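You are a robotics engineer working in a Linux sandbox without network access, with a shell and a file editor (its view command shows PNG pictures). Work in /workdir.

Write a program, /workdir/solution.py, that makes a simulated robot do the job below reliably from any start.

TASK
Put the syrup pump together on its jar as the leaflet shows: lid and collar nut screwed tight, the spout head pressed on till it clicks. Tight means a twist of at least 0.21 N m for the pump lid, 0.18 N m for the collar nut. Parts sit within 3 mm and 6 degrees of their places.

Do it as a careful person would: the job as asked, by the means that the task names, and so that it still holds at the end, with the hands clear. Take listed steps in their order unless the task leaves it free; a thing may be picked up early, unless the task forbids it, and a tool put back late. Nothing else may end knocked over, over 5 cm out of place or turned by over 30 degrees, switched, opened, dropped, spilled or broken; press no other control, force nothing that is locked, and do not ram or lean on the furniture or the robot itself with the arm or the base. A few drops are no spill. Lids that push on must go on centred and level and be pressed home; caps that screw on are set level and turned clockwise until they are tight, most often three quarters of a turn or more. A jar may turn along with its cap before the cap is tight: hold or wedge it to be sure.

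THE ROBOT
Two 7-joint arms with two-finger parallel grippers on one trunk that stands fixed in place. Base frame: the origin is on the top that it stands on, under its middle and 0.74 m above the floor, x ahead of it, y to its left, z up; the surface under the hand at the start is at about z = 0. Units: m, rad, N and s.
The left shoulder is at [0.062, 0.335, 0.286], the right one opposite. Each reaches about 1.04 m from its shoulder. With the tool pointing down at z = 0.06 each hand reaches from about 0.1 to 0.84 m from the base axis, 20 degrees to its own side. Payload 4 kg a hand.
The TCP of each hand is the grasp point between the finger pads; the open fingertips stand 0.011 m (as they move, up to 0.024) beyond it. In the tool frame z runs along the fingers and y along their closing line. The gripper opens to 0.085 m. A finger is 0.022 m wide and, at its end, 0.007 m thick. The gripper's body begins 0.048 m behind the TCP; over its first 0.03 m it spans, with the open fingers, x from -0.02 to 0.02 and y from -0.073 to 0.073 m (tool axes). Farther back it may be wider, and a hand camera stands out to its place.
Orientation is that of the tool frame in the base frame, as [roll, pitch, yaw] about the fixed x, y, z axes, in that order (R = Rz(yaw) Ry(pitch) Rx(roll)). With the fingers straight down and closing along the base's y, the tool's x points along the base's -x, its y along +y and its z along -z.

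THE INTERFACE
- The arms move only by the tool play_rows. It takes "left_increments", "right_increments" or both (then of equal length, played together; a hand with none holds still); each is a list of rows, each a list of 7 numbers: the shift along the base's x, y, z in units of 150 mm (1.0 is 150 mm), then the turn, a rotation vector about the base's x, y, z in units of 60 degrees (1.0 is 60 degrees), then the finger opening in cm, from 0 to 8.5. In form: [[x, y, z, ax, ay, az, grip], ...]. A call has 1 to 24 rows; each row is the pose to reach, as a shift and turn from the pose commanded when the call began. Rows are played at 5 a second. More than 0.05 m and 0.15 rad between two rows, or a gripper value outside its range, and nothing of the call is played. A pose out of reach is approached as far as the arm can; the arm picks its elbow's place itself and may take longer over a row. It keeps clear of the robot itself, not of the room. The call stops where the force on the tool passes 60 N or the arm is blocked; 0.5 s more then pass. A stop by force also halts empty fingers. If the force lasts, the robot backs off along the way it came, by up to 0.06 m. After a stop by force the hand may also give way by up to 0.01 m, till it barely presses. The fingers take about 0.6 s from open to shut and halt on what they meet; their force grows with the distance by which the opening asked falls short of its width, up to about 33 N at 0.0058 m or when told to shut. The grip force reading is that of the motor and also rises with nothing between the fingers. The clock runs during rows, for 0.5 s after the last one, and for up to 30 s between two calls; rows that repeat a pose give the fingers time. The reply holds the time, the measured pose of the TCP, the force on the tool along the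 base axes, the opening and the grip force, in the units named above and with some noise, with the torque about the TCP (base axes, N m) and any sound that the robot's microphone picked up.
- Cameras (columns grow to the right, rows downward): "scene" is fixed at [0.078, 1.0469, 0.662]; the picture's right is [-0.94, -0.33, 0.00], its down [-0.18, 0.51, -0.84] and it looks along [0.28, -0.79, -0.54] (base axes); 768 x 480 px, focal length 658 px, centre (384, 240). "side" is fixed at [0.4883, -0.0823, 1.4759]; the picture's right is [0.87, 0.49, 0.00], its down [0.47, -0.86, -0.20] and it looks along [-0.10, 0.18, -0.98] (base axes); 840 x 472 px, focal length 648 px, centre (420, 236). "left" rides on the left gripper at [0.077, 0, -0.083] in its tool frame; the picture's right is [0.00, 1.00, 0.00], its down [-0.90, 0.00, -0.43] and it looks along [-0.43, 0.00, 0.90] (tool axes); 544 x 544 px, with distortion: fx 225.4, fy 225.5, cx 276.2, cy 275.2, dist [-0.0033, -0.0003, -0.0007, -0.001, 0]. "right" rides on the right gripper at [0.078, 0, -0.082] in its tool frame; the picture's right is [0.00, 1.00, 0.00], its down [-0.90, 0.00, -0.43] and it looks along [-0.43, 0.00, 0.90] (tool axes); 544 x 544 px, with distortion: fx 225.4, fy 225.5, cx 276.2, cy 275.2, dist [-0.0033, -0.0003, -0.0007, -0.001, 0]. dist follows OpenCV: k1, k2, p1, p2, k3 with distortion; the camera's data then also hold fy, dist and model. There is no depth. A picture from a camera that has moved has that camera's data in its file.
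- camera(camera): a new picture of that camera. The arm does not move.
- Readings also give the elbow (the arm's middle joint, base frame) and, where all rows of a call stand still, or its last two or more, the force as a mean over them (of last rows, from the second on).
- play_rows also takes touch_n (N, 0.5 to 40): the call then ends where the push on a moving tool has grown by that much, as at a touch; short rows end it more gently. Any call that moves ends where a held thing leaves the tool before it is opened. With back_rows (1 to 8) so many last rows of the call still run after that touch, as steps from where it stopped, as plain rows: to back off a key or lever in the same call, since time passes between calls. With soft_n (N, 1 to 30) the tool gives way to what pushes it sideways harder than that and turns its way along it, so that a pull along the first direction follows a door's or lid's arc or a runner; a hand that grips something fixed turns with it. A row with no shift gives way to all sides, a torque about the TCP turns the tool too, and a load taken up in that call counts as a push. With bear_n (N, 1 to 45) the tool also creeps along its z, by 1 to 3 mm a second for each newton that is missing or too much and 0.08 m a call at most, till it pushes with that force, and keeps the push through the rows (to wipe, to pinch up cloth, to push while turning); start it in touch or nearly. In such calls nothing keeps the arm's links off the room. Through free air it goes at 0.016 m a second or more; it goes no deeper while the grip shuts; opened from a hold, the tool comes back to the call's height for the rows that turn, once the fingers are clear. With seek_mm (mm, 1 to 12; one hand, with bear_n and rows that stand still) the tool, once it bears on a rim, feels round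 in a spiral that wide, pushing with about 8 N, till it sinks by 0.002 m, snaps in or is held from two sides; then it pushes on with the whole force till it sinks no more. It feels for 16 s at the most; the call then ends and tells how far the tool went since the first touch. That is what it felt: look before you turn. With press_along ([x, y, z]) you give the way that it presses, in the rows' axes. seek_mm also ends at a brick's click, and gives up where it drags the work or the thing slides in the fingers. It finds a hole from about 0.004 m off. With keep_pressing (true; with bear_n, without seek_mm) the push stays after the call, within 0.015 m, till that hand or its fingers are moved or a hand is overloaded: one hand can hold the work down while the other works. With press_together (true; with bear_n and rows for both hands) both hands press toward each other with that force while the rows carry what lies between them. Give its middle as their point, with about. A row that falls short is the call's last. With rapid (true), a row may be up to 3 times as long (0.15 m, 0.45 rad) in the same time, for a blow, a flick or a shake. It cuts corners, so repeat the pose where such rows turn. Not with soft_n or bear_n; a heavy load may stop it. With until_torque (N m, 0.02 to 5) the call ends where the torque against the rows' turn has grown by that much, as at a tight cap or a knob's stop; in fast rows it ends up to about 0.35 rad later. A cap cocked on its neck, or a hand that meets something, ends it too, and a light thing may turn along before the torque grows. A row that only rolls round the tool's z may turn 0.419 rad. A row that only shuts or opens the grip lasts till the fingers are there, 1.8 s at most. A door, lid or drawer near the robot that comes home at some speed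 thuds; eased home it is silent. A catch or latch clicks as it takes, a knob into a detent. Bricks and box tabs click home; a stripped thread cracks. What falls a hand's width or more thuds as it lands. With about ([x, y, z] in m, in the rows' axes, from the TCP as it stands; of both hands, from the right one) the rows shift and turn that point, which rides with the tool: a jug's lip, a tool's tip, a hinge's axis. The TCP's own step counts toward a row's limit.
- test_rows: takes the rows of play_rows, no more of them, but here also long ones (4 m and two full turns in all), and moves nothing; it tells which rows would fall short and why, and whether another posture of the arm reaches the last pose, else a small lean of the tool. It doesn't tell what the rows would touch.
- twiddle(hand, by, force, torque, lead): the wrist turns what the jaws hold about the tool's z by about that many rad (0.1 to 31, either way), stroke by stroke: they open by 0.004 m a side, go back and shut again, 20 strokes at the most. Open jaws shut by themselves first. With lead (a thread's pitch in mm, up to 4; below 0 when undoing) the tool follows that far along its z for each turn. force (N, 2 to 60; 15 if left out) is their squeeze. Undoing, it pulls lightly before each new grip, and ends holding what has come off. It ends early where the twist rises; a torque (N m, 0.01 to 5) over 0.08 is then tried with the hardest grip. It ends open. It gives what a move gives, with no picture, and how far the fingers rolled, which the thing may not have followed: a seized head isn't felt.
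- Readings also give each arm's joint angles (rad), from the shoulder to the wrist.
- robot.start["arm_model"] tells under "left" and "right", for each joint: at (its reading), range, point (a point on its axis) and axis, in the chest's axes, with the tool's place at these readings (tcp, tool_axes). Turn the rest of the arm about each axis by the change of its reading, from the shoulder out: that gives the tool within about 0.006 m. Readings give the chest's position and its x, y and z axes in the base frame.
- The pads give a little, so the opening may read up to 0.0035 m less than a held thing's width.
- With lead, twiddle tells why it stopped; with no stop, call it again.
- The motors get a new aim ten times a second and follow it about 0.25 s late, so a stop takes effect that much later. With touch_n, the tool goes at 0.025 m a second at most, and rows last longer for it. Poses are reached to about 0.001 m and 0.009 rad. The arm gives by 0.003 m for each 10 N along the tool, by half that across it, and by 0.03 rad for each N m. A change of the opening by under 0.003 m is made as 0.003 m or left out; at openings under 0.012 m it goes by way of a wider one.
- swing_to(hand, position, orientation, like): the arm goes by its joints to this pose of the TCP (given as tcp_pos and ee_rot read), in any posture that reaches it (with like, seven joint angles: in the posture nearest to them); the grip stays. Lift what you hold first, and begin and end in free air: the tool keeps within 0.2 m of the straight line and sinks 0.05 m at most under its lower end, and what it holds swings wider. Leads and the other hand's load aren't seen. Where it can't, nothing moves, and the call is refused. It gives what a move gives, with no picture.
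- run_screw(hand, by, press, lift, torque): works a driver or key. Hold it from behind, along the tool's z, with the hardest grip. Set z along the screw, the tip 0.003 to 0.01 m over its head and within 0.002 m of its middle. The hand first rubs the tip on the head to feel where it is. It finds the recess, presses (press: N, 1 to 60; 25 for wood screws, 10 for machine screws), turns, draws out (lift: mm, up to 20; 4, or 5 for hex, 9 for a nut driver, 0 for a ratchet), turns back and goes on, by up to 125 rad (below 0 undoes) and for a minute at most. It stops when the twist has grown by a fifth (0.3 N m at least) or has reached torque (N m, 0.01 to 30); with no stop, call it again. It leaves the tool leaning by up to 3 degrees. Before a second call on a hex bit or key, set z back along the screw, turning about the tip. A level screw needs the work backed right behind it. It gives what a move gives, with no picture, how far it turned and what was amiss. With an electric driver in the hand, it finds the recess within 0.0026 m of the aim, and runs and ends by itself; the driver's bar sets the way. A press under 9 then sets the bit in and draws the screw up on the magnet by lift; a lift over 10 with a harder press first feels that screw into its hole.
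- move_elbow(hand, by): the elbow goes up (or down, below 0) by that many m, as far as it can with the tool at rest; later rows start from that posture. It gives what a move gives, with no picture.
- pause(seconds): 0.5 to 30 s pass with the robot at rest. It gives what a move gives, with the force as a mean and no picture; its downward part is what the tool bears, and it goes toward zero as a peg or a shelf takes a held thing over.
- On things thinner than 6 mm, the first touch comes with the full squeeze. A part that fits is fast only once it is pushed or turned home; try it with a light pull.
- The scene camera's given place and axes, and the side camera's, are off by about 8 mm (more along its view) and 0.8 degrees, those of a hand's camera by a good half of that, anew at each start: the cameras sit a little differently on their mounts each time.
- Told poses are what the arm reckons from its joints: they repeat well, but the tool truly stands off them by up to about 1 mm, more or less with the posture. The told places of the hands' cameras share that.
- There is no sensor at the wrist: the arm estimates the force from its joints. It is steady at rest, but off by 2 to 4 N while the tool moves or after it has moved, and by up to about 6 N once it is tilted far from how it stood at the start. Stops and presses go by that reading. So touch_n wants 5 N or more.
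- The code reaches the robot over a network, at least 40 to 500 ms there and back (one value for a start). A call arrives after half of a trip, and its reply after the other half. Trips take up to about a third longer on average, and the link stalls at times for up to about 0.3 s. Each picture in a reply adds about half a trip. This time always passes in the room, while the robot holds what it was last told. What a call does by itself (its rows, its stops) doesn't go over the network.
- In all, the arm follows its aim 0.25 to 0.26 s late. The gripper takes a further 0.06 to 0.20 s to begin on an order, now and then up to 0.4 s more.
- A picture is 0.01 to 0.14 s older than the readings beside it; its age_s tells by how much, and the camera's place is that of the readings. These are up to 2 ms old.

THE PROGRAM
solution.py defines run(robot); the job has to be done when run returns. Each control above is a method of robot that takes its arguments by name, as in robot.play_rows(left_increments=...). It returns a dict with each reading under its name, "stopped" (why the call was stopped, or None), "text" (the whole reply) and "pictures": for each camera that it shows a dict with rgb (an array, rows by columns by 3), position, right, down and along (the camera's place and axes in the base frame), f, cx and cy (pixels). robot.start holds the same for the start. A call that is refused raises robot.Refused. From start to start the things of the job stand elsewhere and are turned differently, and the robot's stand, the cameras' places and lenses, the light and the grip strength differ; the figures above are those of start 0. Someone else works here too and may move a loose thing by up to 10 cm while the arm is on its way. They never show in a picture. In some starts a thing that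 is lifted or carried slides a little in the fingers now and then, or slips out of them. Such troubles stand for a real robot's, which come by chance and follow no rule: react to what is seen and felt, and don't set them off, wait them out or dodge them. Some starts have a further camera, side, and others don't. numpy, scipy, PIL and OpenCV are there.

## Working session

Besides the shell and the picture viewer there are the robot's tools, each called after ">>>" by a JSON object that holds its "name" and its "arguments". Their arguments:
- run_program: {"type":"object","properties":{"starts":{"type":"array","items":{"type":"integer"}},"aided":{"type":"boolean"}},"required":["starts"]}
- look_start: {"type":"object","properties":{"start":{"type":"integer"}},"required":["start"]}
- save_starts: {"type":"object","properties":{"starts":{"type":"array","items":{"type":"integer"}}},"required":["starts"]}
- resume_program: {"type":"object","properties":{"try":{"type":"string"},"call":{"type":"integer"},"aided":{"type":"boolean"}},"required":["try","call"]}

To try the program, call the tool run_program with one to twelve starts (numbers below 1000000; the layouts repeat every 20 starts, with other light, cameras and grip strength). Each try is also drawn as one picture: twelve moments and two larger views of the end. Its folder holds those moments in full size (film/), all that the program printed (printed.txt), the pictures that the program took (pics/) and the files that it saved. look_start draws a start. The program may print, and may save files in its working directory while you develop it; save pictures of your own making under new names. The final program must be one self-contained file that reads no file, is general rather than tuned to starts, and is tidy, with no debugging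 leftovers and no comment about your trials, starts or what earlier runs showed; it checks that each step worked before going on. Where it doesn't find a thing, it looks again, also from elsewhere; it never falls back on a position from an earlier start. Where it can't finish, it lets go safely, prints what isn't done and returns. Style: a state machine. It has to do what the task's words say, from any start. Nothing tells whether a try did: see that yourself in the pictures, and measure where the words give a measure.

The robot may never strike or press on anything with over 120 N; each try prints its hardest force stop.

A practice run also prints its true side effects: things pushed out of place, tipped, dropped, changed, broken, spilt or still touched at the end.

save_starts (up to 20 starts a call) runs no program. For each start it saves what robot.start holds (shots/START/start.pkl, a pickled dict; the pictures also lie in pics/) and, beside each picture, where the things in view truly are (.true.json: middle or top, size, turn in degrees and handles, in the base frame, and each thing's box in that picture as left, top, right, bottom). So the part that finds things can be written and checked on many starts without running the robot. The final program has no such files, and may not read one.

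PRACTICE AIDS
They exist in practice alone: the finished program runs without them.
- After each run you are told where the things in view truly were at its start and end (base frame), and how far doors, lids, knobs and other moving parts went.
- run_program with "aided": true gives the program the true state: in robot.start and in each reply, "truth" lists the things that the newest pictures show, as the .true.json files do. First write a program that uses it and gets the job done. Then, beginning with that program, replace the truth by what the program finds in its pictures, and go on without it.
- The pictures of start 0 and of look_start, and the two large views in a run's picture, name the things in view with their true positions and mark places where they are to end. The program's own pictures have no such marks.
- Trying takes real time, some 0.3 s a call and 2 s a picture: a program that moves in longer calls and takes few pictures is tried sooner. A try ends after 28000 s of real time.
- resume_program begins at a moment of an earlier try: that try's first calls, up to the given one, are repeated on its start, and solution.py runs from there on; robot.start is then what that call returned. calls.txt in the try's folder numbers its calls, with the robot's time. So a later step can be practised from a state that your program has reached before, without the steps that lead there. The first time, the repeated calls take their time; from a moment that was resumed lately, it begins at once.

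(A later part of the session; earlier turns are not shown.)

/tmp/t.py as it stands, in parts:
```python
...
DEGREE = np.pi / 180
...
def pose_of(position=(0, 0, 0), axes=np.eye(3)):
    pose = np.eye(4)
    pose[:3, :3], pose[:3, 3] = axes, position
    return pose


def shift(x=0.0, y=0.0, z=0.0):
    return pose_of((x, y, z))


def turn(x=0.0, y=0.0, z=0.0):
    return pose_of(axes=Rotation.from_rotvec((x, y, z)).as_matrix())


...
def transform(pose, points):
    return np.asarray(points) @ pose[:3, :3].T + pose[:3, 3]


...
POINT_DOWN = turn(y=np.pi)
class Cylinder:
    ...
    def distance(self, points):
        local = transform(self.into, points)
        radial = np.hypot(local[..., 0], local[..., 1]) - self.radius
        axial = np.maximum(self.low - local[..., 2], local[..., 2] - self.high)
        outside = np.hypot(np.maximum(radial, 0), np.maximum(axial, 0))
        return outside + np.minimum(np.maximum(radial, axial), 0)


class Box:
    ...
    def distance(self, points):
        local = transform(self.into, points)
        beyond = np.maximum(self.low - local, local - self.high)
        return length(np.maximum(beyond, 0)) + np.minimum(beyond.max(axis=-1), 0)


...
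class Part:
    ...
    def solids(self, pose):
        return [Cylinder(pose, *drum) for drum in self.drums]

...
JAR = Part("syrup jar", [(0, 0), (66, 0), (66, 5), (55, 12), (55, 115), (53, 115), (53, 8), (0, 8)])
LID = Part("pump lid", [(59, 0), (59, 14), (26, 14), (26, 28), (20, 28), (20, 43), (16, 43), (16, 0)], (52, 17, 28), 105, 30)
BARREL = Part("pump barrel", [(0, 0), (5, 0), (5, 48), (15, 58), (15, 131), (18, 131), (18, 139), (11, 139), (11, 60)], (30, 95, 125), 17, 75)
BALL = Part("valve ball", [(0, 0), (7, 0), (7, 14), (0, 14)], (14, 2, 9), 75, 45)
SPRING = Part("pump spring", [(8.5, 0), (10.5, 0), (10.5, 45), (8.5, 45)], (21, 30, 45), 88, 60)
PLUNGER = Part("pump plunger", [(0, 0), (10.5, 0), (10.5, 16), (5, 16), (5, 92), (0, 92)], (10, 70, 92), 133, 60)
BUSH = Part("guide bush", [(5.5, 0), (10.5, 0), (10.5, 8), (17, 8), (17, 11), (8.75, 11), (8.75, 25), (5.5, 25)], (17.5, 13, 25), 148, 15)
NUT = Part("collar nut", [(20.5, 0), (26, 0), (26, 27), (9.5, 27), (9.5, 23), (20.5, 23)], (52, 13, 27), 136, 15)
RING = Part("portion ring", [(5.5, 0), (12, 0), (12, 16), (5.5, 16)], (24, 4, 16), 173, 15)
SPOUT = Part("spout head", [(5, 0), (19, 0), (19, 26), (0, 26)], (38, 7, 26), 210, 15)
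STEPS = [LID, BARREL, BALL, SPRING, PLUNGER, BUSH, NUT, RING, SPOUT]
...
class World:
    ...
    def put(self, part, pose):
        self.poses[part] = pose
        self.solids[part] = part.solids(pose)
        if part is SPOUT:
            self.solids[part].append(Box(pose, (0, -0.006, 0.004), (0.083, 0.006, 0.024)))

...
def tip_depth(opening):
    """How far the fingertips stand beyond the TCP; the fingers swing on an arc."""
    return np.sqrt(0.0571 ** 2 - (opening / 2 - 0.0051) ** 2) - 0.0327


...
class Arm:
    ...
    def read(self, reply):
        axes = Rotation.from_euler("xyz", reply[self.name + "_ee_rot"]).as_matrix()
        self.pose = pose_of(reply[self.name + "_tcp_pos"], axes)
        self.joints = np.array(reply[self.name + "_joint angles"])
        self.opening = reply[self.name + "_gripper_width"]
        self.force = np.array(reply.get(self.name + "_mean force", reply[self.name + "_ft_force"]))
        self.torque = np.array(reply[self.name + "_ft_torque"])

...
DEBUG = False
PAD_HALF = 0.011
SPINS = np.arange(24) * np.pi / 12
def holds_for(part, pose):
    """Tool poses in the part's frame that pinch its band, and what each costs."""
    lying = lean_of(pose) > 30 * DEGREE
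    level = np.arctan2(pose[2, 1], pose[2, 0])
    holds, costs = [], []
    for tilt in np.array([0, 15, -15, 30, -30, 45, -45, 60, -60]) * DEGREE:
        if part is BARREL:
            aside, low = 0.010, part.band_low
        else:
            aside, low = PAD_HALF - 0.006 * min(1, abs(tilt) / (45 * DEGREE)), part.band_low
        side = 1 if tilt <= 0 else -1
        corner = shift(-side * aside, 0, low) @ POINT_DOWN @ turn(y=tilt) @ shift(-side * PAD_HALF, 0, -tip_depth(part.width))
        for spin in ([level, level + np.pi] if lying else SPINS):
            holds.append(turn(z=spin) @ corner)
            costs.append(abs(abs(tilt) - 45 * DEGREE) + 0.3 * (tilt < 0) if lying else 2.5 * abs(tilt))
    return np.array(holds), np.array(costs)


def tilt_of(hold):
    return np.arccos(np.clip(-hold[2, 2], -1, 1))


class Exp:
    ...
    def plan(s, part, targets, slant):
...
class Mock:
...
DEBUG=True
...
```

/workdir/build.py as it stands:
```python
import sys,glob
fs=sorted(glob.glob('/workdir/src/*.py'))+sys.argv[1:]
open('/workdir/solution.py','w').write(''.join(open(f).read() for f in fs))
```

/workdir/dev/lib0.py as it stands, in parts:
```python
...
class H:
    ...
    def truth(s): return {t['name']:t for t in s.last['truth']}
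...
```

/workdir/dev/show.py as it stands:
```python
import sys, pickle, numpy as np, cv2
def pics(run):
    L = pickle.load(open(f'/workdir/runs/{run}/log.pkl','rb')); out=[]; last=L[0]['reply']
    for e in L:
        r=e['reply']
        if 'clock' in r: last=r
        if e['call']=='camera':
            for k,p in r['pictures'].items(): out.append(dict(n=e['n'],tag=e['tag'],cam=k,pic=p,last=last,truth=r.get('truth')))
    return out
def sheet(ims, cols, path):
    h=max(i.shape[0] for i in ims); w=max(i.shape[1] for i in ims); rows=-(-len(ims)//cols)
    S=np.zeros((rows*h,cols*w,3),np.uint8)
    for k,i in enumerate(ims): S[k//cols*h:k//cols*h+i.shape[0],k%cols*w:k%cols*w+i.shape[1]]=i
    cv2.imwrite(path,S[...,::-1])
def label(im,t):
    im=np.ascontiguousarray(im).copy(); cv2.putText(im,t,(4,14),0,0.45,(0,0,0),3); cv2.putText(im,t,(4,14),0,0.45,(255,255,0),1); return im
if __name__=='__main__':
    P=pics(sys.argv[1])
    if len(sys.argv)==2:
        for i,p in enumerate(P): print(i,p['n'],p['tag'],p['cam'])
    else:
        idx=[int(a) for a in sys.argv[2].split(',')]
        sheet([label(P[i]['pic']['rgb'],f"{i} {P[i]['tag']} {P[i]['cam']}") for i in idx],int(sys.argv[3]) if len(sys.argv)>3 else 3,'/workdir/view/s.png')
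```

```bash
cd /workdir && python3 - <<'EOF'
s=open('/workdir/dev/exp3.py').read()
a=s.index("    for tilt in np.array([0, 15"); b=s.index("    return np.array(holds)")
s=s[:a]+'''    depth = min(PAD_HALF, transform(pose, (0, 0, part.band_low))[2] - 0.002) if lying else PAD_HALF
    for tilt in np.arange(-6, 7) * 15 * DEGREE:
        if part is BARREL and abs(tilt) < 0.7: continue
        tip = shift(np.sign(tilt) * (PAD_HALF * np.cos(tilt) - depth), 0, part.band_low + PAD_HALF * abs(np.sin(tilt)))
        hold = tip @ POINT_DOWN @ turn(y=tilt) @ shift(z=-tip_depth(part.width))
        for spin in ([level, level + np.pi] if lying else SPINS):
            holds.append(turn(z=spin) @ hold)
            costs.append(0.5 * abs(abs(tilt) - 60 * DEGREE) + 0.5 * (tilt < 0) if lying else 2.5 * abs(tilt))
'''+s[b:]
open('/workdir/dev/exp3.py','w').write(s)
s=open('/workdir/src/20_parts.py').read()
s=s.replace("(30, 95, 125), 17, 75)","(28, 92, 125), 17, 90)").replace("(15, 58), (15, 131)","(14, 58), (14, 131)")
open('/workdir/src/20_parts.py','w').write(s)
EOF
python3 build.py dev/common.py dev/exp3.py && cat solution.py dev/mock.py > /tmp/t.py && cat >> /tmp/t.py <<'EOF'
import time
np.set_printoptions(legacy='1.25')
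for i in range(20):
    m=Mock(i); e=Exp(m); e.fitted=[JAR]; t0=time.time(); o=[]
    jar = pose_of(e.world.poses[JAR][:3, 3] * (1, 1, 0))
    for part in STEPS:
        if part not in e.world.poses: o.append('?'); continue
        targets = np.array([jar @ shift(z=part.seat+{BARREL: 0.06, BALL: 0.085, SPRING: 0.04}.get(part, 0)) @ turn(z=a) for a in (SPINS if part is not SPOUT else [e.spy.truth['syrup jar']['yaw']*DEGREE])])
        p=e.plan(part,targets,part.slant); o.append('--' if p is None else p[0].name[0]+str(round(tilt_of(p[1])/DEGREE))+('v' if p[1][2,0]<-0.1 else ''))
        if p is None and part is BARREL: DEBUG=True; e.plan(part,targets,part.slant); DEBUG=False
        e.world.put(part,jar@shift(z=part.seat)); e.fitted.append(part)
    b=e.spy.truth['pump barrel']; print(i,o,b['centre'],b['yaw']+90,b['tilt'])
EOF
python3 /tmp/t.py
```

```text
0 ['l0', 'r45', 'r0', 'r0', 'l0', 'l0', 'r0', 'r0', 'r0'] [0.252, -0.164, 0.022] 103.0 93
1 ['l0', 'l75', 'r0', 'r0', 'l0', 'l0', 'r0', 'l0', '--'] [0.251, -0.233, 0.016] 243.0 81
2 ['r0', 'r75v', 'r0', 'r0', 'l0', 'r15v', 'l0', 'r0', 'l15'] [0.374, -0.157, 0.014] 217.0 87
3 ['r0', 'l60', 'l0', 'l0', 'r0', 'l0', 'l0', 'r0', '--'] [0.174, -0.17, 0.014] 10.0 87
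4 ['r0', 'l90', 'l0', 'l0', 'r0', 'r0', 'l15v', 'l0', 'l0'] [0.293, -0.306, 0.014] 1.0 87
5 ['l15v', 'r90', 'r0', 'l0', 'r0', 'r0', 'r0', 'r0', 'l15v'] [0.511, -0.142, 0.014] 195.0 87
6 ['l0', 'r75', 'r0', 'r0', 'r0', 'l0', 'r0', 'r0', 'r0'] [0.434, -0.133, 0.016] 63.0 81
[(90, -5, 4, 0.8, [0.0, 0.5]), (75, -8, 6, 0.6, [0.0, 0.1]), (60, -10, 7, 0.5, [0.0, 0.1]), (45, -11, 7, 0.6, [0.0, 0.2]), (45, -11, 7, 0.1, [0.0, 0.0]), (60, -10, 7, 0.0, [0.0, 0.0]), (75, -8, 6, 0.1, [0.0, 0.0]), (90, -5, 4, 0.3, [0.0, 0.5])]
7 ['l15v', '--', 'l0', 'r0', 'r0', 'r0', 'r0', 'r0', 'l0'] [0.329, -0.202, 0.014] 253.0 87
8 ['r0', 'r90', 'l0', 'r0', 'r0', 'r0', 'r15v', 'l0', 'r0'] [0.33, -0.34, 0.014] 54.0 87
[(90, -3, 4, 0.8, [0.3, 0.1]), (75, -16, 6, 0.6, [0.7, 0.2]), (60, -19, 7, 0.5, [1.1, 0.6]), (45, -10, 7, 0.6, [1.1, inf]), (45, -10, 7, 0.1, [0.8, inf]), (60, -19, 7, 0.0, [0.8, 0.2]), (75, -16, 6, 0.1, [0.7, 0.0]), (90, -3, 4, 0.3, [0.4, 0.0])]
9 ['l0', '--', 'r0', 'l0', 'r0', 'r0', 'l0', 'l0', 'r0'] [0.251, 0.051, 0.014] 251.0 87
[(90, -6, 4, 0.8, [0.3, 0.4]), (75, -28, 6, 0.6, [1.0, 1.1]), (60, -41, 7, 0.5, [inf, inf]), (45, -69, 7, 0.6, [inf, inf]), (45, -69, 7, 0.1, [inf, inf]), (60, -52, 7, 0.0, [inf, inf]), (75, -50, 6, 0.1, [1.0, 1.1]), (90, -19, 4, 0.3, [0.3, 0.4])]
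10 ['l0', '--', 'l0', 'r0', 'l0', 'l0', 'r0', 'l0', 'l15v'] [0.146, -0.002, 0.014] 1.0 87
[(90, 0, 8, 0.8, [0.2, 0.3]), (75, -8, 8, 0.6, [inf, 0.0]), (60, -20, 8, 0.5, [inf, 0.1]), (45, -20, 8, 0.6, [inf, 0.1]), (45, -20, 8, 0.1, [inf, 0.0]), (60, -20, 8, 0.0, [inf, 0.0]), (75, -8, 8, 0.1, [inf, 0.0]), (90, 0, 8, 0.3, [0.1, 0.3])]
11 ['l0', '--', 'l0', 'r0', 'r0', 'l0', 'r0', 'r0', 'r15v'] [0.397, -0.227, 0.016] 139.0 81
12 ['r15', 'l75', 'l0', 'l0', 'r0', 'r0', 'l0', 'l0', 'l0'] [0.257, -0.122, 0.016] 88.0 88
13 ['r15', 'r60', 'l0', 'l0', 'l0', 'r0', 'r0', 'l0', 'l0'] [0.376, -0.184, 0.014] -50.0 87
14 ['l0', 'l60', 'l15v', 'l0', 'r0', 'l0', 'r0', 'r0', 'r0'] [0.482, -0.011, 0.014] -80.0 87
15 ['l15v', 'l75', 'l0', 'r0', 'r0', 'r0', 'r0', 'l0', 'r15v'] [0.275, -0.241, 0.014] -1.0 87
16 ['r0', 'r90v', 'l30v', 'l0', 'r0', 'r0', 'l0', 'r0', 'r15'] [0.473, -0.094, 0.014] -71.0 87
17 ['l0', 'l45', 'r0', 'l0', 'l0', 'l0', 'r0', 'l0', '--'] [0.327, 0.178, 0.014] 51.0 87
18 ['l0', 'l75v', 'l15v', 'l0', 'l0', 'l0', 'l0', 'l0', 'r15v'] [0.3, 0.072, 0.014] 241.0 87
19 ['r0', 'r90', 'l15v', 'l0', 'r0', 'l0', 'r0', 'r0', 'r15v'] [0.388, -0.062, 0.016] 261.0 88
```

```bash
cd /workdir && cat solution.py dev/mock.py > /tmp/t.py && cat >> /tmp/t.py <<'EOF'
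ims=[]
for i in range(20):
    m=Mock(i); e=Exp(m); w=e.world
    xs=np.arange(0.9,-0.05,-0.003); ys=np.arange(0.6,-0.5,-0.003); X,Y=np.meshgrid(xs,ys,indexing='ij'); im=np.full(X.shape+(3,),235,np.uint8)
    col={JAR:(120,120,120),LID:(170,170,190),BARREL:(255,0,255),BALL:(0,0,0),SPRING:(0,180,180),PLUNGER:(60,0,90),BUSH:(0,0,255),NUT:(30,30,30),RING:(220,200,0),SPOUT:(255,0,0),'rack':(0,160,0),'leaflet':(200,170,120),'wall':(90,60,30),'mast':(80,80,120),'left':(190,190,190),'right':(190,190,190)}
    for z in (0.004,0.012,0.02,0.05,0.1):
        P=np.stack([X,Y,X*0+z],-1)
        for k,c in col.items():
            if k in w.solids: im[np.min([s.distance(P) for s in w.solids[k]],0)<0.001]=c
    cv2.putText(im,str(i),(3,15),0,0.5,(255,0,0),2); ims.append(im)
S=np.vstack([np.hstack(ims[r*5:r*5+5]) for r in range(4)]); cv2.imwrite('/workdir/view/s.png',S[...,::-1])
EOF
python3 /tmp/t.py
```

```text
(no output)
```

View /workdir/view/s.png

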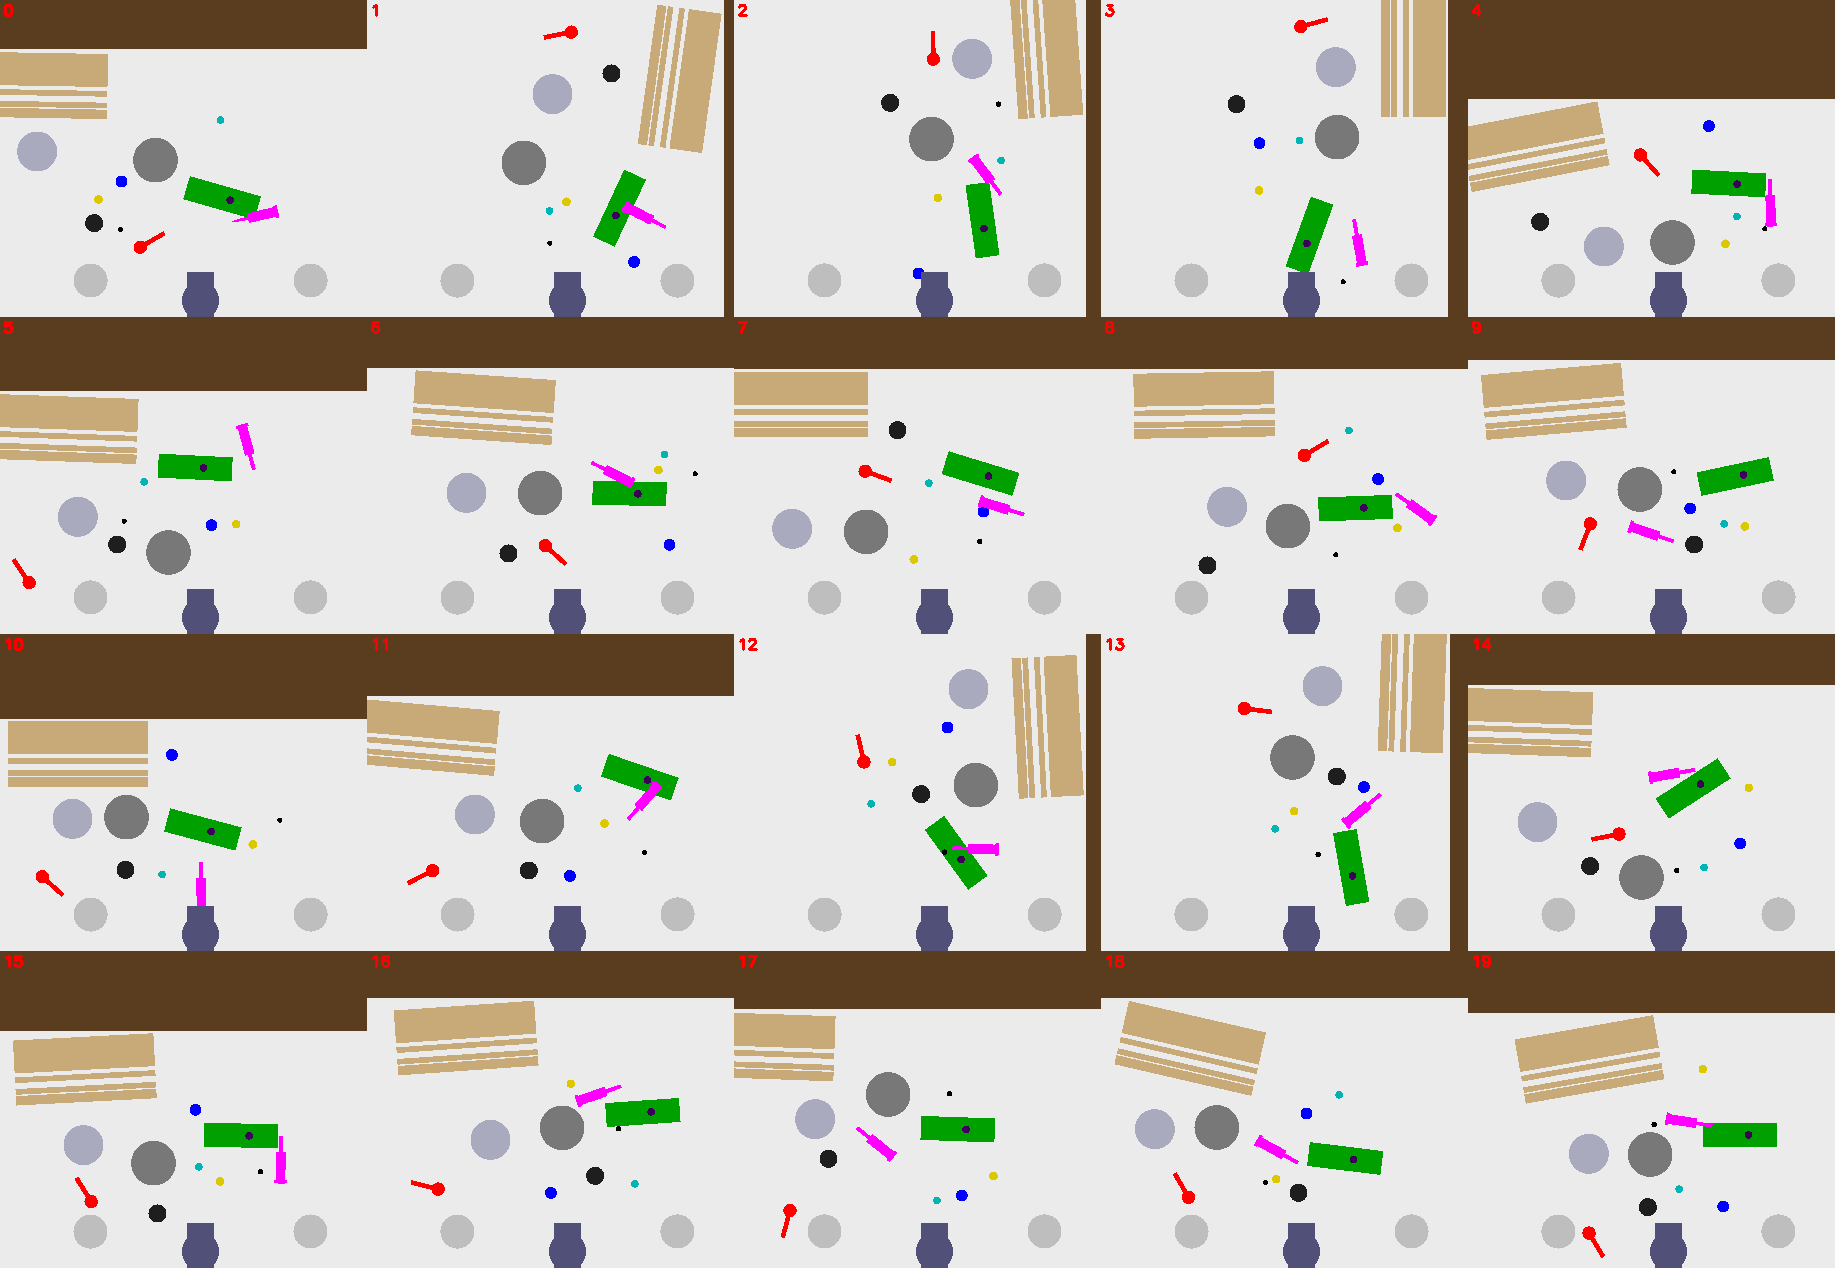

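>>> {"name": "run_program", "arguments": {"starts": [20,34,39], "aided": true}}

```text
start 20: the program crashed; ended at 241 s after 151 calls; force stops 0; side effects: none; picture: runs/009_start20/film.png
truly, at the start (base frame, m): syrup jar middle [0.421, 0.135, 0.058], turned -1.0 degrees; pump barrel middle [0.252, -0.164, 0.022], turned 13.0 degrees; valve ball middle [0.213, 0.24, 0.007], turned -9.0 degrees; pump spring middle [0.541, -0.06, 0.023], turned -37.0 degrees; pump plunger middle [0.301, -0.089, 0.054], turned -106.0 degrees; guide bush middle [0.357, 0.237, 0.013], turned 88.0 degrees; portion ring middle [0.303, 0.306, 0.008], turned -176.0 degrees; pump lid middle [0.447, 0.49, 0.022], turned -153.0 degrees; collar nut middle [0.232, 0.319, 0.014], turned -176.0 degrees; spout head middle [0.176, 0.153, 0.013], turned -60.0 degrees; drain rack middle [0.308, -0.065, 0.027], turned -106.0 degrees; leaflet middle [0.645, 0.49, 0.133], turned -91.0 degrees
truly, at the end (base frame, m): syrup jar middle [0.42, 0.135, 0.058], turned -1.0 degrees; pump barrel middle [0.421, 0.135, 0.094], turned 67.0 degrees; valve ball middle [0.421, 0.135, 0.097], turned 23.0 degrees; pump spring middle [0.421, 0.135, 0.115], turned -24.0 degrees; pump plunger middle [0.421, 0.135, 0.183], turned -106.0 degrees; guide bush middle [0.421, 0.135, 0.168], turned 89.0 degrees; portion ring middle [0.303, 0.306, 0.008], turned -176.0 degrees; pump lid middle [0.42, 0.135, 0.133], turned -153.0 degrees; collar nut middle [0.42, 0.135, 0.163], turned -3.0 degrees; spout head middle [0.176, 0.153, 0.013], turned -60.0 degrees; drain rack middle [0.308, -0.064, 0.027], turned -106.0 degrees; leaflet middle [0.645, 0.49, 0.133], turned -91.0 degrees
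.662 F=[-1.0, 1.2, 0.5] T=[-0.05, -0.15, 0.15] w=0.0177 g=50.8
   down in hand [ 0.1 -0.6 25.2] tilt 0 w 0.0177 #125
   after guide bush c=[0.422, 0.135, 0.168] z=[0.155, 0.18] yaw=88.0 tilt=0
== collar nut right tilt 0 final True t 192.5 #129
   grip in hand [-1.3  0.2 20.8] tilt 0 w 0.052 #136
   lift in hand [-1.2 -0.6 21.5] tilt 0 w 0.052 #138
   look in hand [-1.5 -0.3 21.1] tilt 0 w 0.052 #139
   over in hand [-0.9 -0.3 21.1] tilt 0 w 0.052 #141
   SLID [-0.8 -1.5 -0.2]
   #144 play_rows: stopped in row 24 (right hand): the force on the tool changed by as much as was asked; the commanded pose now lies on the row's line, as far along as the tool got
   down collar nut c=[0.421, 0.135, 0.165] z=[0.151, 0.178] yaw=-176.0 tilt=0 #144 t=225.8 p=[0.4219, 0.1361, 0.186] yaw=0.789 q7=-0.279 F=[1.2, 0.4, -0.2] T=[-0.15, 0.4, -0.08] w=0.0515 g=50.3
   down in hand [-1.4  0.1 21. ] tilt 0 w 0.0515 #144
  stroke 2.8 collar nut c=[0.421, 0.136, 0.164] z=[0.15, 0.178] yaw=24.0 tilt=0 jar -1.0 #146 t=230.9 p=[0.4203, 0.1342, 0.1849] yaw=-2.013 q7=-2.765 F=[-4.9, -8.0, 3.4] T=[-0.12, 0.41, 0.07] w=0.0515 g=50.6
   #150 play_rows: right hand out of reach, approached as far as the arm can: row 4 (row 4: joint 7 at its end (1 is at the shoulder); short by 0.0 m and 0.087 rad)
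  stroke 3.27 collar nut c=[0.42, 0.135, 0.163] z=[0.149, 0.177] yaw=-3.0 tilt=0 jar -1.0 #150 t=239.1 p=[0.4228, 0.1361, 0.1838] yaw=-2.847 q7=-3.058 F=[3.5, -1.5, 0.9] T=[0.05, 0.52, 0.02] w=0.052 g=50.7
Traceback (most recent call last):
  File "solution.py", line 773, in run
    try: e.run()
         ~~~~~^^
  File "solution.py", line 765, in run
    if s.step(part): break
       ~~~~~~^^^^^^
  File "solution.py", line 749, in step
    if final and part in (LID, NUT): s.screw(arm, part, 0.3)
                                     ~~~~~~~^^^^^^^^^^^^^^^^
  File "solution.py", line 705, in screw
    rig.play({arm: [start @ turn(z=-a) for a in np.linspace(0, back, int(back / 0.4) + 2)[1:]]}); rig.set_fingers(arm, 0)
    ~~~~~~~~^^^^^^^^^^^^^^^^^^^^^^^^^^^^^^^^^^^^^^^^^^^^^^^^^^^^^^^^^^^^^^^^^^^^^^^^^^^^^^^^^^^^
  File "solution.py", line 373, in play
    return whole, reply
           ^^^^^
UnboundLocalError: cannot access local variable 'whole' where it is not associated with a value

start 34: the program ran to its end; ended at 412 s after 221 calls; force stops 0; side effects: none; picture: runs/009_start34/film.png
truly, at the start (base frame, m): syrup jar middle [0.171, 0.081, 0.058], turned 98.0 degrees; pump barrel middle [0.482, -0.011, 0.014], turned -170.0 degrees; valve ball middle [0.192, -0.025, 0.007], turned -128.0 degrees; pump spring middle [0.201, -0.107, 0.023], turned -161.0 degrees; pump plunger middle [0.451, -0.096, 0.054], turned -57.0 degrees; guide bush middle [0.273, -0.215, 0.013], turned 63.0 degrees; portion ring middle [0.44, -0.241, 0.008], turned 176.0 degrees; pump lid middle [0.337, 0.393, 0.022], turned 157.0 degrees; collar nut middle [0.205, 0.235, 0.014], turned 26.0 degrees; spout head middle [0.295, 0.18, 0.013], turned 101.0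 degrees; drain rack middle [0.438, -0.074, 0.027], turned -57.0 degrees; leaflet middle [0.636, 0.44, 0.133], turned -92.0 degrees
truly, at the end (base frame, m): syrup jar middle [0.171, 0.081, 0.058], turned 97.0 degrees; pump barrel middle [0.171, 0.081, 0.093], turned -88.0 degrees; valve ball middle [0.171, 0.081, 0.097], turned -78.0 degrees; pump spring middle [0.171, 0.082, 0.114], turned -158.0 degrees; pump plunger middle [0.17, 0.081, 0.183], turned -59.0 degrees; guide bush middle [0.171, 0.081, 0.167], turned 61.0 degrees; portion ring middle [0.17, 0.081, 0.188], turned 166.0 degrees; pump lid middle [0.171, 0.081, 0.132], turned 117.0 degrees; collar nut middle [0.171, 0.081, 0.164], turned -41.0 degrees; spout head middle [0.166, 0.113, 0.231], turned 97.0 degrees; drain rack middle [0.438, -0.074, 0.027], turned -57.0 degrees
 final True t 371.8 #199
   grip in hand [-22.8 -23.   16.2] tilt 0 w 0.0381 #205
   lift in hand [-22.6 -23.1  16.5] tilt 0 w 0.0381 #207
   look in hand [-23.  -22.1  17.2] tilt 0 w 0.0381 #208
   over in hand [-23.  -22.5  16.4] tilt 0 w 0.0381 #210
   #212 play_rows: stopped in row 7 (right hand): the force on the tool changed by as much as was asked; the commanded pose now lies on the row's line, as far along as the tool got
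   down spout head c=[0.168, 0.114, 0.238] z=[0.225, 0.251] yaw=97.0 tilt=0 #212 t=397.2 p=[0.1715, 0.0816, 0.2547] yaw=-0.666 q7=-1.691 F=[0.5, -1.1, -0.3] T=[-0.15, -0.24, 0.01] w=0.0381 g=45.6
   down in hand [-22.8 -23.3  16.7] tilt 0 w 0.0381 #212
   press 10 spout head c=[0.167, 0.115, 0.236] z=[0.222, 0.249] yaw=97.0 tilt=0 pump plunger c=[0.171, 0.082, 0.183] z=[0.136, 0.229] yaw=-59.0 tilt=1 #214 t=399.9 p=[0.1714, 0.0822, 0.252] yaw=-0.667 q7=-1.691 F=[0.5, -0.7, 9.1] T=[-0.27, -0.18, -0.01] w=0.0381 g=45.9
   press 20 spout head c=[0.168, 0.116, 0.235] z=[0.221, 0.249] yaw=97.0 tilt=1 pump plunger c=[0.172, 0.083, 0.183] z=[0.136, 0.229] yaw=-59.0 tilt=3 #215 t=402.0 p=[0.172, 0.0836, 0.2509] yaw=-0.667 q7=-1.688 F=[0.2, -2.3, 19.0] T=[-0.17, -0.16, -0.01] w=0.0381 g=45.9
   press 30 spout head c=[0.168, 0.116, 0.234] z=[0.22, 0.248] yaw=97.0 tilt=1 pump plunger c=[0.172, 0.083, 0.182] z=[0.136, 0.229] yaw=-59.0 tilt=3 #216 t=404.1 p=[0.1723, 0.0837, 0.2497] yaw=-0.667 q7=-1.686 F=[-0.3, -2.7, 29.0] T=[-0.23, -0.18, -0.01] w=0.0381 g=45.6
   #217 play_rows: heard: snap
   press 40 spout head c=[0.169, 0.116, 0.23] z=[0.216, 0.243] yaw=97.0 tilt=1 pump plunger c=[0.172, 0.083, 0.182] z=[0.136, 0.229] yaw=-59.0 tilt=3 #217 t=406.4 p=[0.1727, 0.0839, 0.2456] yaw=-0.667 q7=-1.681 F=[-1.1, -3.8, 39.2] T=[-0.38, -0.16, -0.06] w=0.0381 g=46.1
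   after spout head c=[0.166, 0.113, 0.231] z=[0.216, 0.246] yaw=97.0 tilt=3
pump lid c=[0.171, 0.081, 0.132] z=[0.111, 0.154] yaw=117.0 tilt=0
pump barrel c=[0.171, 0.081, 0.093] z=[0.024, 0.163] yaw=-88.0 tilt=0
valve ball c=[0.171, 0.081, 0.097] z=[0.085, 0.109] yaw=-78.0 tilt=45
pump spring c=[0.171, 0.082, 0.114] z=[0.092, 0.137] yaw=-158.0 tilt=0
pump plunger c=[0.17, 0.081, 0.183] z=[0.137, 0.229] yaw=-59.0 tilt=0
guide bush c=[0.171, 0.081, 0.167] z=[0.155, 0.18] yaw=61.0 tilt=0
collar nut c=[0.171, 0.081, 0.164] z=[0.15, 0.177] yaw=-41.0 tilt=0
portion ring c=[0.17, 0.081, 0.188] z=[0.18, 0.196] yaw=166.0 tilt=0
spout head c=[0.166, 0.113, 0.231] z=[0.216, 0.246] yaw=97.0 tilt=3

start 39: the program crashed; ended at 305 s after 155 calls; force stops 0; side effects: none; picture: runs/009_start39/film.png
truly, at the start (base frame, m): syrup jar middle [0.291, 0.055, 0.058], turned 89.0 degrees; pump barrel middle [0.388, -0.062, 0.016], turned 171.0 degrees; valve ball middle [0.381, 0.043, 0.007], turned -34.0 degrees; pump spring middle [0.187, -0.032, 0.023], turned -119.0 degrees; pump plunger middle [0.35, -0.24, 0.054], turned -90.0 degrees; guide bush middle [0.135, -0.164, 0.013], turned 151.0 degrees; portion ring middle [0.547, -0.103, 0.008], turned -63.0 degrees; pump lid middle [0.293, 0.239, 0.022], turned 72.0 degrees; collar nut middle [0.133, 0.062, 0.014], turned 140.0 degrees; spout head middle [0.028, 0.222, 0.013], turned -149.0 degrees; leaflet middle [0.576, 0.237, 0.133], turned -80.0 degrees; drain rack middle [0.35, -0.215, 0.027], turned -90.0 degrees
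truly, at the end (base frame, m): syrup jar middle [0.291, 0.055, 0.058], turned 89.0 degrees; pump barrel middle [0.29, 0.055, 0.093], turned -120.0 degrees; pump spring middle [0.29, 0.055, 0.114], turned -115.0 degrees; pump plunger middle [0.29, 0.055, 0.183], turned -89.0 degrees; guide bush middle [0.291, 0.055, 0.167], turned 154.0 degrees; portion ring middle [0.547, -0.103, 0.008], turned -63.0 degrees; pump lid middle [0.291, 0.055, 0.132], turned 18.0 degrees; collar nut middle [0.291, 0.055, 0.161], turned -162.0 degrees; spout head middle [0.028, 0.222, 0.013], turned -149.0 degrees; drain rack middle [0.35, -0.215, 0.027], turned -90.0 degrees; leaflet middle [0.576, 0.237, 0.133], turned -80.0 degrees
w lies on the row's line, as far along as the tool got
   down guide bush c=[0.291, 0.056, 0.167] z=[0.155, 0.18] yaw=151.0 tilt=0 #131 t=255.4 p=[0.2907, 0.0555, 0.1924] yaw=-2.362 q7=1.197 F=[-0.8, 0.2, 0.4] T=[0.08, -0.26, 0.15] w=0.0175 g=32.5
   down in hand [-0.6  0.1 25.4] tilt 0 w 0.0175 #131
   after guide bush c=[0.291, 0.055, 0.167] z=[0.155, 0.18] yaw=151.0 tilt=0
== collar nut right tilt 0 final True t 258.8 #135
   grip in hand [ 0.  -0.1 19.6] tilt 0 w 0.0522 #141
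   lift in hand [ 0.1 -0.5 20.2] tilt 0 w 0.0522 #143
   look in hand [-0.4 -0.4 20.3] tilt 0 w 0.0522 #144
   over in hand [ 0.2  0.3 20.4] tilt 0 w 0.0522 #146
   #148 play_rows: stopped in row 24 (right hand): the force on the tool changed by as much as was asked; the commanded pose now lies on the row's line, as far along as the tool got
   down collar nut c=[0.291, 0.055, 0.164] z=[0.15, 0.177] yaw=141.0 tilt=0 #148 t=286.9 p=[0.2912, 0.055, 0.1845] yaw=1.313 q7=0.353 F=[-0.9, -2.3, 2.6] T=[0.33, -0.19, 0.06] w=0.0522 g=33.2
   down in hand [-0.1 -0.3 20.5] tilt 0 w 0.0522 #148
  stroke 2.25 collar nut c=[0.291, 0.055, 0.163] z=[0.149, 0.176] yaw=12.0 tilt=0 jar 89.0 #150 t=291.5 p=[0.2909, 0.055, 0.1832] yaw=-0.934 q7=-1.604 F=[1.3, 1.6, 0.4] T=[0.03, -0.01, 0.1] w=0.0522 g=32.6
  stroke 5.28 collar nut c=[0.291, 0.055, 0.161] z=[0.148, 0.175] yaw=-162.0 tilt=0 jar 89.0 #154 t=303.3 p=[0.2913, 0.0551, 0.1812] yaw=3.112 q7=-3.063 F=[2.0, -0.1, 2.3] T=[0.28, -0.02, 0.05] w=0.0522 g=32.7
Traceback (most recent call last):
  File "solution.py", line 773, in run
    try: e.run()
         ~~~~~^^
  File "solution.py", line 765, in run
    if s.step(part): break
       ~~~~~~^^^^^^
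  File "solution.py", line 749, in step
    if final and part in (LID, NUT): s.screw(arm, part, 0.3)
                                     ~~~~~~~^^^^^^^^^^^^^^^^
  File "solution.py", line 705, in screw
    rig.play({arm: [start @ turn(z=-a) for a in np.linspace(0, back, int(back / 0.4) + 2)[1:]]}); rig.set_fingers(arm, 0)
    ~~~~~~~~^^^^^^^^^^^^^^^^^^^^^^^^^^^^^^^^^^^^^^^^^^^^^^^^^^^^^^^^^^^^^^^^^^^^^^^^^^^^^^^^^^^^
  File "solution.py", line 373, in play
    return whole, reply
           ^^^^^
UnboundLocalError: cannot access local variable 'whole' where it is not associated with a value
```

```bash
cd /workdir; cut -c1-215 runs/009_start34/printed.txt | grep -v "^   look in\|^   lift in" | head -90; python3 dev/show.py 009_start34 | tr '\n' ';'
```

```text
== pump lid left tilt 0 final True t 10.4 #4
   grip in hand [ 0.3  0.3 15.6] tilt 0 w 0.0516 #9
   over in hand [ 0.8 -0.1 15.7] tilt 0 w 0.0516 #14
   #16 play_rows: stopped in row 6 (left hand): the force on the tool changed by as much as was asked; the commanded pose now lies on the row's line, as far along as the tool got
   down pump lid c=[0.171, 0.081, 0.133] z=[0.111, 0.154] yaw=158.0 tilt=0 #16 t=32.1 p=[0.171, 0.08, 0.1488] yaw=1.047 q7=-1.84 F=[0.5, -0.5, -1.7] T=[-0.05, 0.2, 0.14] w=0.0516 g=44.5
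   down in hand [ 0.8 -0.5 15.8] tilt 0 w 0.0516 #16
  stroke 0.7 pump lid c=[0.171, 0.081, 0.132] z=[0.111, 0.154] yaw=118.0 tilt=0 jar 98.0 #18 t=34.7 p=[0.1707, 0.0803, 0.1483] yaw=0.347 q7=-1.236 F=[0.8, -3.0, -3.2] T=[-0.03, -0.01, 0.14] w=0.0516 g=44.9
   #20 play_rows: left hand out of reach, approached as far as the arm can: row 8 (row 8: the arm would meet the robot's body; short by 0.0 m and 0.175 rad)
   #23 play_rows: left hand out of reach, approached as far as the arm can: row 1 (row 1: the arm would meet the robot's body; short by 0.0 m and 0.349 rad)
   #26 play_rows: left hand out of reach, approached as far as the arm can: row 1 (row 1: the arm would meet the robot's body; short by 0.0 m and 0.349 rad)
   #29 play_rows: left hand out of reach, approached as far as the arm can: row 1 (row 1: the arm would meet the robot's body; short by 0.0 m and 0.349 rad)
   #32 play_rows: left hand out of reach, approached as far as the arm can: row 1 (row 1: the arm would meet the robot's body; short by 0.0 m and 0.349 rad)
   #35 play_rows: left hand out of reach, approached as far as the arm can: row 1 (row 1: the arm would meet the robot's body; short by 0.0 m and 0.349 rad)
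   #38 play_rows: left hand out of reach, approached as far as the arm can: row 1 (row 1: the arm would meet the robot's body; short by 0.0 m and 0.349 rad)
   #41 play_rows: left hand out of reach, approached as far as the arm can: row 1 (row 1: the arm would meet the robot's body; short by 0.0 m and 0.349 rad)
   after pump lid c=[0.171, 0.081, 0.132] z=[0.111, 0.154] yaw=117.0 tilt=0
== pump barrel left tilt 60 final True t 78.5 #45
   grip in hand [-30.1  -0.2  35.1] tilt 86 w 0.0279 #52
   over in hand [-30.4   0.7  33.9] tilt 1 w 0.0279 #58
   down pump barrel c=[0.171, 0.082, 0.132] z=[0.063, 0.202] yaw=-88.0 tilt=1 #61 t=115.6 p=[0.1839, 0.0887, 0.1762] yaw=-2.62 q7=0.969 F=[-0.8, -0.4, 0.4] T=[0.31, -0.29, 0.05] w=0.0279 g=46.7
   down in hand [-31.1   0.6  34.6] tilt 1 w 0.0279 #61
   after pump barrel c=[0.17, 0.081, 0.093] z=[0.024, 0.163] yaw=-83.0 tilt=0
== valve ball left tilt 15 final True t 119.2 #65
   grip in hand [ 0.3  0.8 22.6] tilt 0 w 0.0141 #72
   over in hand [-0.2 -0.3 23. ] tilt 0 w 0.0141 #78
   down valve ball c=[0.171, 0.081, 0.168] z=[0.161, 0.176] yaw=-128.0 tilt=0 #80 t=153.3 p=[0.1695, 0.0748, 0.1906] yaw=-1.832 q7=-2.824 F=[-0.4, 1.2, 0.7] T=[-0.25, 0.0, -0.05] w=0.0141 g=45.7
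   down in hand [-0.3  0.2 23.5] tilt 0 w 0.0141 #80
   after valve ball c=[0.171, 0.081, 0.097] z=[0.085, 0.109] yaw=-59.0 tilt=44
== pump spring left tilt 0 final True t 156.8 #84
   grip in hand [ 0.   0.3 32.1] tilt 0 w 0.0207 #90
   over in hand [ 0.  -0.  32.5] tilt 0 w 0.0207 #95
   down pump spring c=[0.171, 0.08, 0.156] z=[0.134, 0.179] yaw=-161.0 tilt=0 #97 t=182.1 p=[0.1713, 0.0804, 0.1891] yaw=-0.262 q7=1.342 F=[-0.2, -0.3, 0.6] T=[0.17, 0.01, 0.14] w=0.0207 g=46.0
   down in hand [-0.2  0.4 33.1] tilt 0 w 0.0207 #97
   after pump spring c=[0.171, 0.081, 0.114] z=[0.092, 0.137] yaw=-157.0 tilt=0
== pump plunger right tilt 0 final True t 185.6 #101
   grip in hand [-0.3 -1.3 48.5] tilt 0 w 0.0096 #109
   over in hand [ 1.  -1.1 55. ] tilt 2 w 0.0096 #114
   SLID [ 1.   1.1 -6.6]
   #117 play_rows: stopped in row 12 (right hand): the force on the tool changed by as much as was asked; the commanded pose now lies on the row's line, as far along as the tool got
   down pump plunger c=[0.17, 0.081, 0.183] z=[0.137, 0.229] yaw=-56.0 tilt=2 #117 t=226.8 p=[0.1693, 0.0806, 0.2385] yaw=0.004 q7=-0.956 F=[1.4, 0.6, 1.8] T=[-0.2, -0.11, -0.02] w=0.0096 g=45.7
   down in hand [ 0.6 -0.6 55.5] tilt 2 w 0.0096 #117
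   after pump plunger c=[0.171, 0.081, 0.183] z=[0.137, 0.229] yaw=-56.0 tilt=0
== guide bush left tilt 0 final True t 230.5 #121
   grip in hand [ 0.2 -0.6 24.7] tilt 0 w 0.0177 #127
   over in hand [ 0.4 -0.2 25.4] tilt 0 w 0.0177 #132
   #134 play_rows: stopped in row 23 (left hand): the force on the tool changed by as much as was asked; the commanded pose now lies on the row's line, as far along as the tool got
   down guide bush c=[0.171, 0.081, 0.167] z=[0.155, 0.18] yaw=63.0 tilt=0 #134 t=259.4 p=[0.1709, 0.0806, 0.1924] yaw=1.309 q7=-2.456 F=[2.0, 0.2, 1.7] T=[0.03, 0.31, 0.07] w=0.0177 g=45.8
   down in hand [ 0.5  0.  25.4] tilt 0 w 0.0177 #134
   after guide bush c=[0.171, 0.081, 0.167] z=[0.155, 0.18] yaw=63.0 tilt=0
== collar nut right tilt 0 final True t 262.8 #138
   grip in hand [ 0.2  0.6 20.4] tilt 0 w 0.0513 #145
   over in hand [ 0.3  1.1 20.6] tilt 0 w 0.0513 #150
   #152 play_rows: stopped in row 24 (right hand): the force on the tool changed by as much as was asked; the commanded pose now lies on the row's line, as far along as the tool got
   down collar nut c=[0.171, 0.081, 0.164] z=[0.151, 0.178] yaw=27.0 tilt=0 #152 t=294.0 p=[0.1713, 0.0802, 0.1853] yaw=-2.885 q7=2.007 F=[1.2, 0.5, 2.0] T=[-0.32, -0.14, 0.02] w=0.0513 g=45.7
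   down in hand [ 0.1  0.9 21.3] tilt 0 w 0.0513 #152
  stroke 0.55 collar nut c=[0.171, 0.081, 0.164] z=[0.15, 0.177] yaw=-5.0 tilt=0 jar 98.0 #154 t=296.9 p=[0.1712, 0.0804, 0.185] yaw=2.845 q7=1.503 F=[1.1, -2.7, -0.2] T=[-0.27, -0.15, -0.09] w=0.0513 g=45.7
   #156 play_rows: right hand out of reach, approached as far as the arm can: row 8 (row 8: joint 6, 7 at its end (1 is at the shoulder); short by 0.001 m and 0.122 rad)
   #159 play_rows: right hand out of reach, approached as far as the arm can: row 1 (row 1: joint 6, 7 at its end (1 is at the shoulder); short by 0.001 m and 0.349 rad)
   #162 play_rows: right hand out of reach, approached as far as the arm can: row 1 (row 1: joint 6, 7 at its end (1 is at the shoulder); short by 0.002 m and 0.367 rad)
   #165 play_rows: right hand out of reach, approached as far as the arm can: row 1 (row 1: joint 6, 7 at its end (1 is at the shoulder); short by 0.001 m and 0.349 rad)
   #168 play_rows: right hand out of reach, approached as far as the arm can: row 1 (row 1: joint 6, 7 at its end (1 is at the shoulder); short by 0.001 m and 0.349 rad)
   #171 play_rows: right hand out of reach, approached as far as the arm can: row 1 (row 1: joint 6, 7 at its end (1 is at the shoulder); short by 0.002 m and 0.349 rad)
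   #174 play_rows: right hand out of reach, approached as far as the arm can: row 1 (row 1: joint 6, 7 at its end (1 is at the shoulder); short by 0.001 m and 0.349 rad)
   #177 play_rows: right hand out of reach, approached as far as the arm can: row 1 (row 1: joint 6, 7 at its end (1 is at the shoulder); short by 0.001 m and 0.349 rad)
   #180 play_rows: right hand out of reach, approached as far as the arm can: row 2 (row 2: joint 6, 7 at its end (1 is at the shoulder); short by 0.041 m and 0.0 rad)
   after collar nut c=[0.171, 0.081, 0.164] z=[0.15, 0.177] yaw=-4.0 tilt=0
== portion ring right tilt 0 final True t 341.1 #181
   grip in hand [ 0.7  0.6 20.5] tilt 0 w 0.024 #188
   over in hand [ 1.2  0.4 20.1] tilt 0 w 0.0231 #193
   down portion ring c=[0.171, 0.082, 0.188] z=[0.18, 0.196] yaw=167.0 tilt=0 #195 t=367.8 p=[0.1713, 0.0816, 0.2079] yaw=2.616 q7=0.97 F=[0.7, -2.5, 7.9] T=[-0.22, -0.05, 0.15] w=0.0231 g=46.1
   down in hand [ 0.5  0.2 19.9] tilt 0 w 0.0231 #195
   after portion ring c=[0.171, 0.082, 0.188] z=[0.18, 0.196] yaw=167.0 tilt=0
== spout head right tilt 0 final True t 371.8 #199
   grip in hand [-22.8 -23.   16.2] tilt 0 w 0.0381 #205
   over in hand [-23.  -22.5  16.4] tilt 0 w 0.0381 #210
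   #212 play_rows: stopped in row 7 (right hand): the force on the tool changed by as much as was asked; the commanded pose now lies on the row's line, as far along as the tool got
   down spout head c=[0.168, 0.114, 0.238] z=[0.225, 0.251] yaw=97.0 tilt=0 #212 t=397.2 p=[0.1715, 0.0816, 0.2547] yaw=-0.666 q7=-1.691 F=[0.5, -1.1, -0.3] T=[-0.15, -0.24, 0.01] w=0.0381 g=45.6
   down in hand [-22.8 -23.3  16.7] tilt 0 w 0.0381 #212
   press 10 spout head c=[0.167, 0.115, 0.236] z=[0.222, 0.249] yaw=97.0 tilt=0 pump plunger c=[0.171, 0.082, 0.183] z=[0.136, 0.229] yaw=-59.0 tilt=1 #214 t=399.9 p=[0.1714, 0.0822, 0.252] yaw=-0.667 q7=-1.691 F=[0
   press 20 spout head c=[0.168, 0.116, 0.235] z=[0.221, 0.249] yaw=97.0 tilt=1 pump plunger c=[0.172, 0.083, 0.183] z=[0.136, 0.229] yaw=-59.0 tilt=3 #215 t=402.0 p=[0.172, 0.0836, 0.2509] yaw=-0.667 q7=-1.688 F=[0
   press 30 spout head c=[0.168, 0.116, 0.234] z=[0.22, 0.248] yaw=97.0 tilt=1 pump plunger c=[0.172, 0.083, 0.182] z=[0.136, 0.229] yaw=-59.0 tilt=3 #216 t=404.1 p=[0.1723, 0.0837, 0.2497] yaw=-0.667 q7=-1.686 F=[-
   #217 play_rows: heard: snap
   press 40 spout head c=[0.169, 0.116, 0.23] z=[0.216, 0.243] yaw=97.0 tilt=1 pump plunger c=[0.172, 0.083, 0.182] z=[0.136, 0.229] yaw=-59.0 tilt=3 #217 t=406.4 p=[0.1727, 0.0839, 0.2456] yaw=-0.667 q7=-1.681 F=[-
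   after spout head c=[0.166, 0.113, 0.231] z=[0.216, 0.246] yaw=97.0 tilt=3
pump lid c=[0.171, 0.081, 0.132] z=[0.111, 0.154] yaw=117.0 tilt=0
pump barrel c=[0.171, 0.081, 0.093] z=[0.024, 0.163] yaw=-88.0 tilt=0
valve ball c=[0.171, 0.081, 0.097] z=[0.085, 0.109] yaw=-78.0 tilt=45
pump spring c=[0.171, 0.082, 0.114] z=[0.092, 0.137] yaw=-158.0 tilt=0
pump plunger c=[0.17, 0.081, 0.183] z=[0.137, 0.229] yaw=-59.0 tilt=0
guide bush c=[0.171, 0.081, 0.167] z=[0.155, 0.18] yaw=61.0 tilt=0
0 3  left;1 4  right;2 6 hover pump lid left;3 10 grip pump lid left;4 13 look pump lid left;5 15 over pump lid left;6 17 down pump lid left;7 45 after pump lid left;8 49 hover pump barrel left;9 53 grip pump barrel left;10 57 look pump barrel left;11 59 over pump barrel left;12 62 down pump barrel left;13 65 after pump barrel left;14 69 hover valve ball left;15 73 grip valve ball left;16 77 look valve ball left;17 79 over valve ball left;18 81 down valve ball left;19 84 after valve ball left;20 87 hover pump spring left;21 91 grip pump spring left;22 94 look pump spring left;23 96 over pump spring left;24 98 down pump spring left;25 101 after pump spring left;26 106 hover pump plunger right;27 110 grip pump plunger right;28 113 look pump plunger right;29 115 over pump plunger right;30 118 down pump plunger right;31 121 after pump plunger right;32 124 hover guide bush left;33 128 grip guide bush left;34 131 look guide bush left;35 133 over guide bush left;36 135 down guide bush left;37 138 after guide bush left;38 142 hover collar nut right;39 146 grip collar nut right;40 149 look collar nut right;41 151 over collar nut right;42 153 down collar nut right;43 181 after collar nut right;44 185 hover portion ring right;45 189 grip portion ring right;46 192 look portion ring right;47 194 over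 portion ring right;48 196 down portion ring right;49 199 after portion ring right;50 202 hover spout head right;51 206 grip spout head right;52 209 look spout head right;53 211 over spout head right;54 213 down spout head right;55 221 after spout head right;
```

```bash
cd /workdir && python3 dev/show.py 009_start34 8,9,10,11,12,13,15,16,17,21,22,23 4
```

```text
(no output)
```

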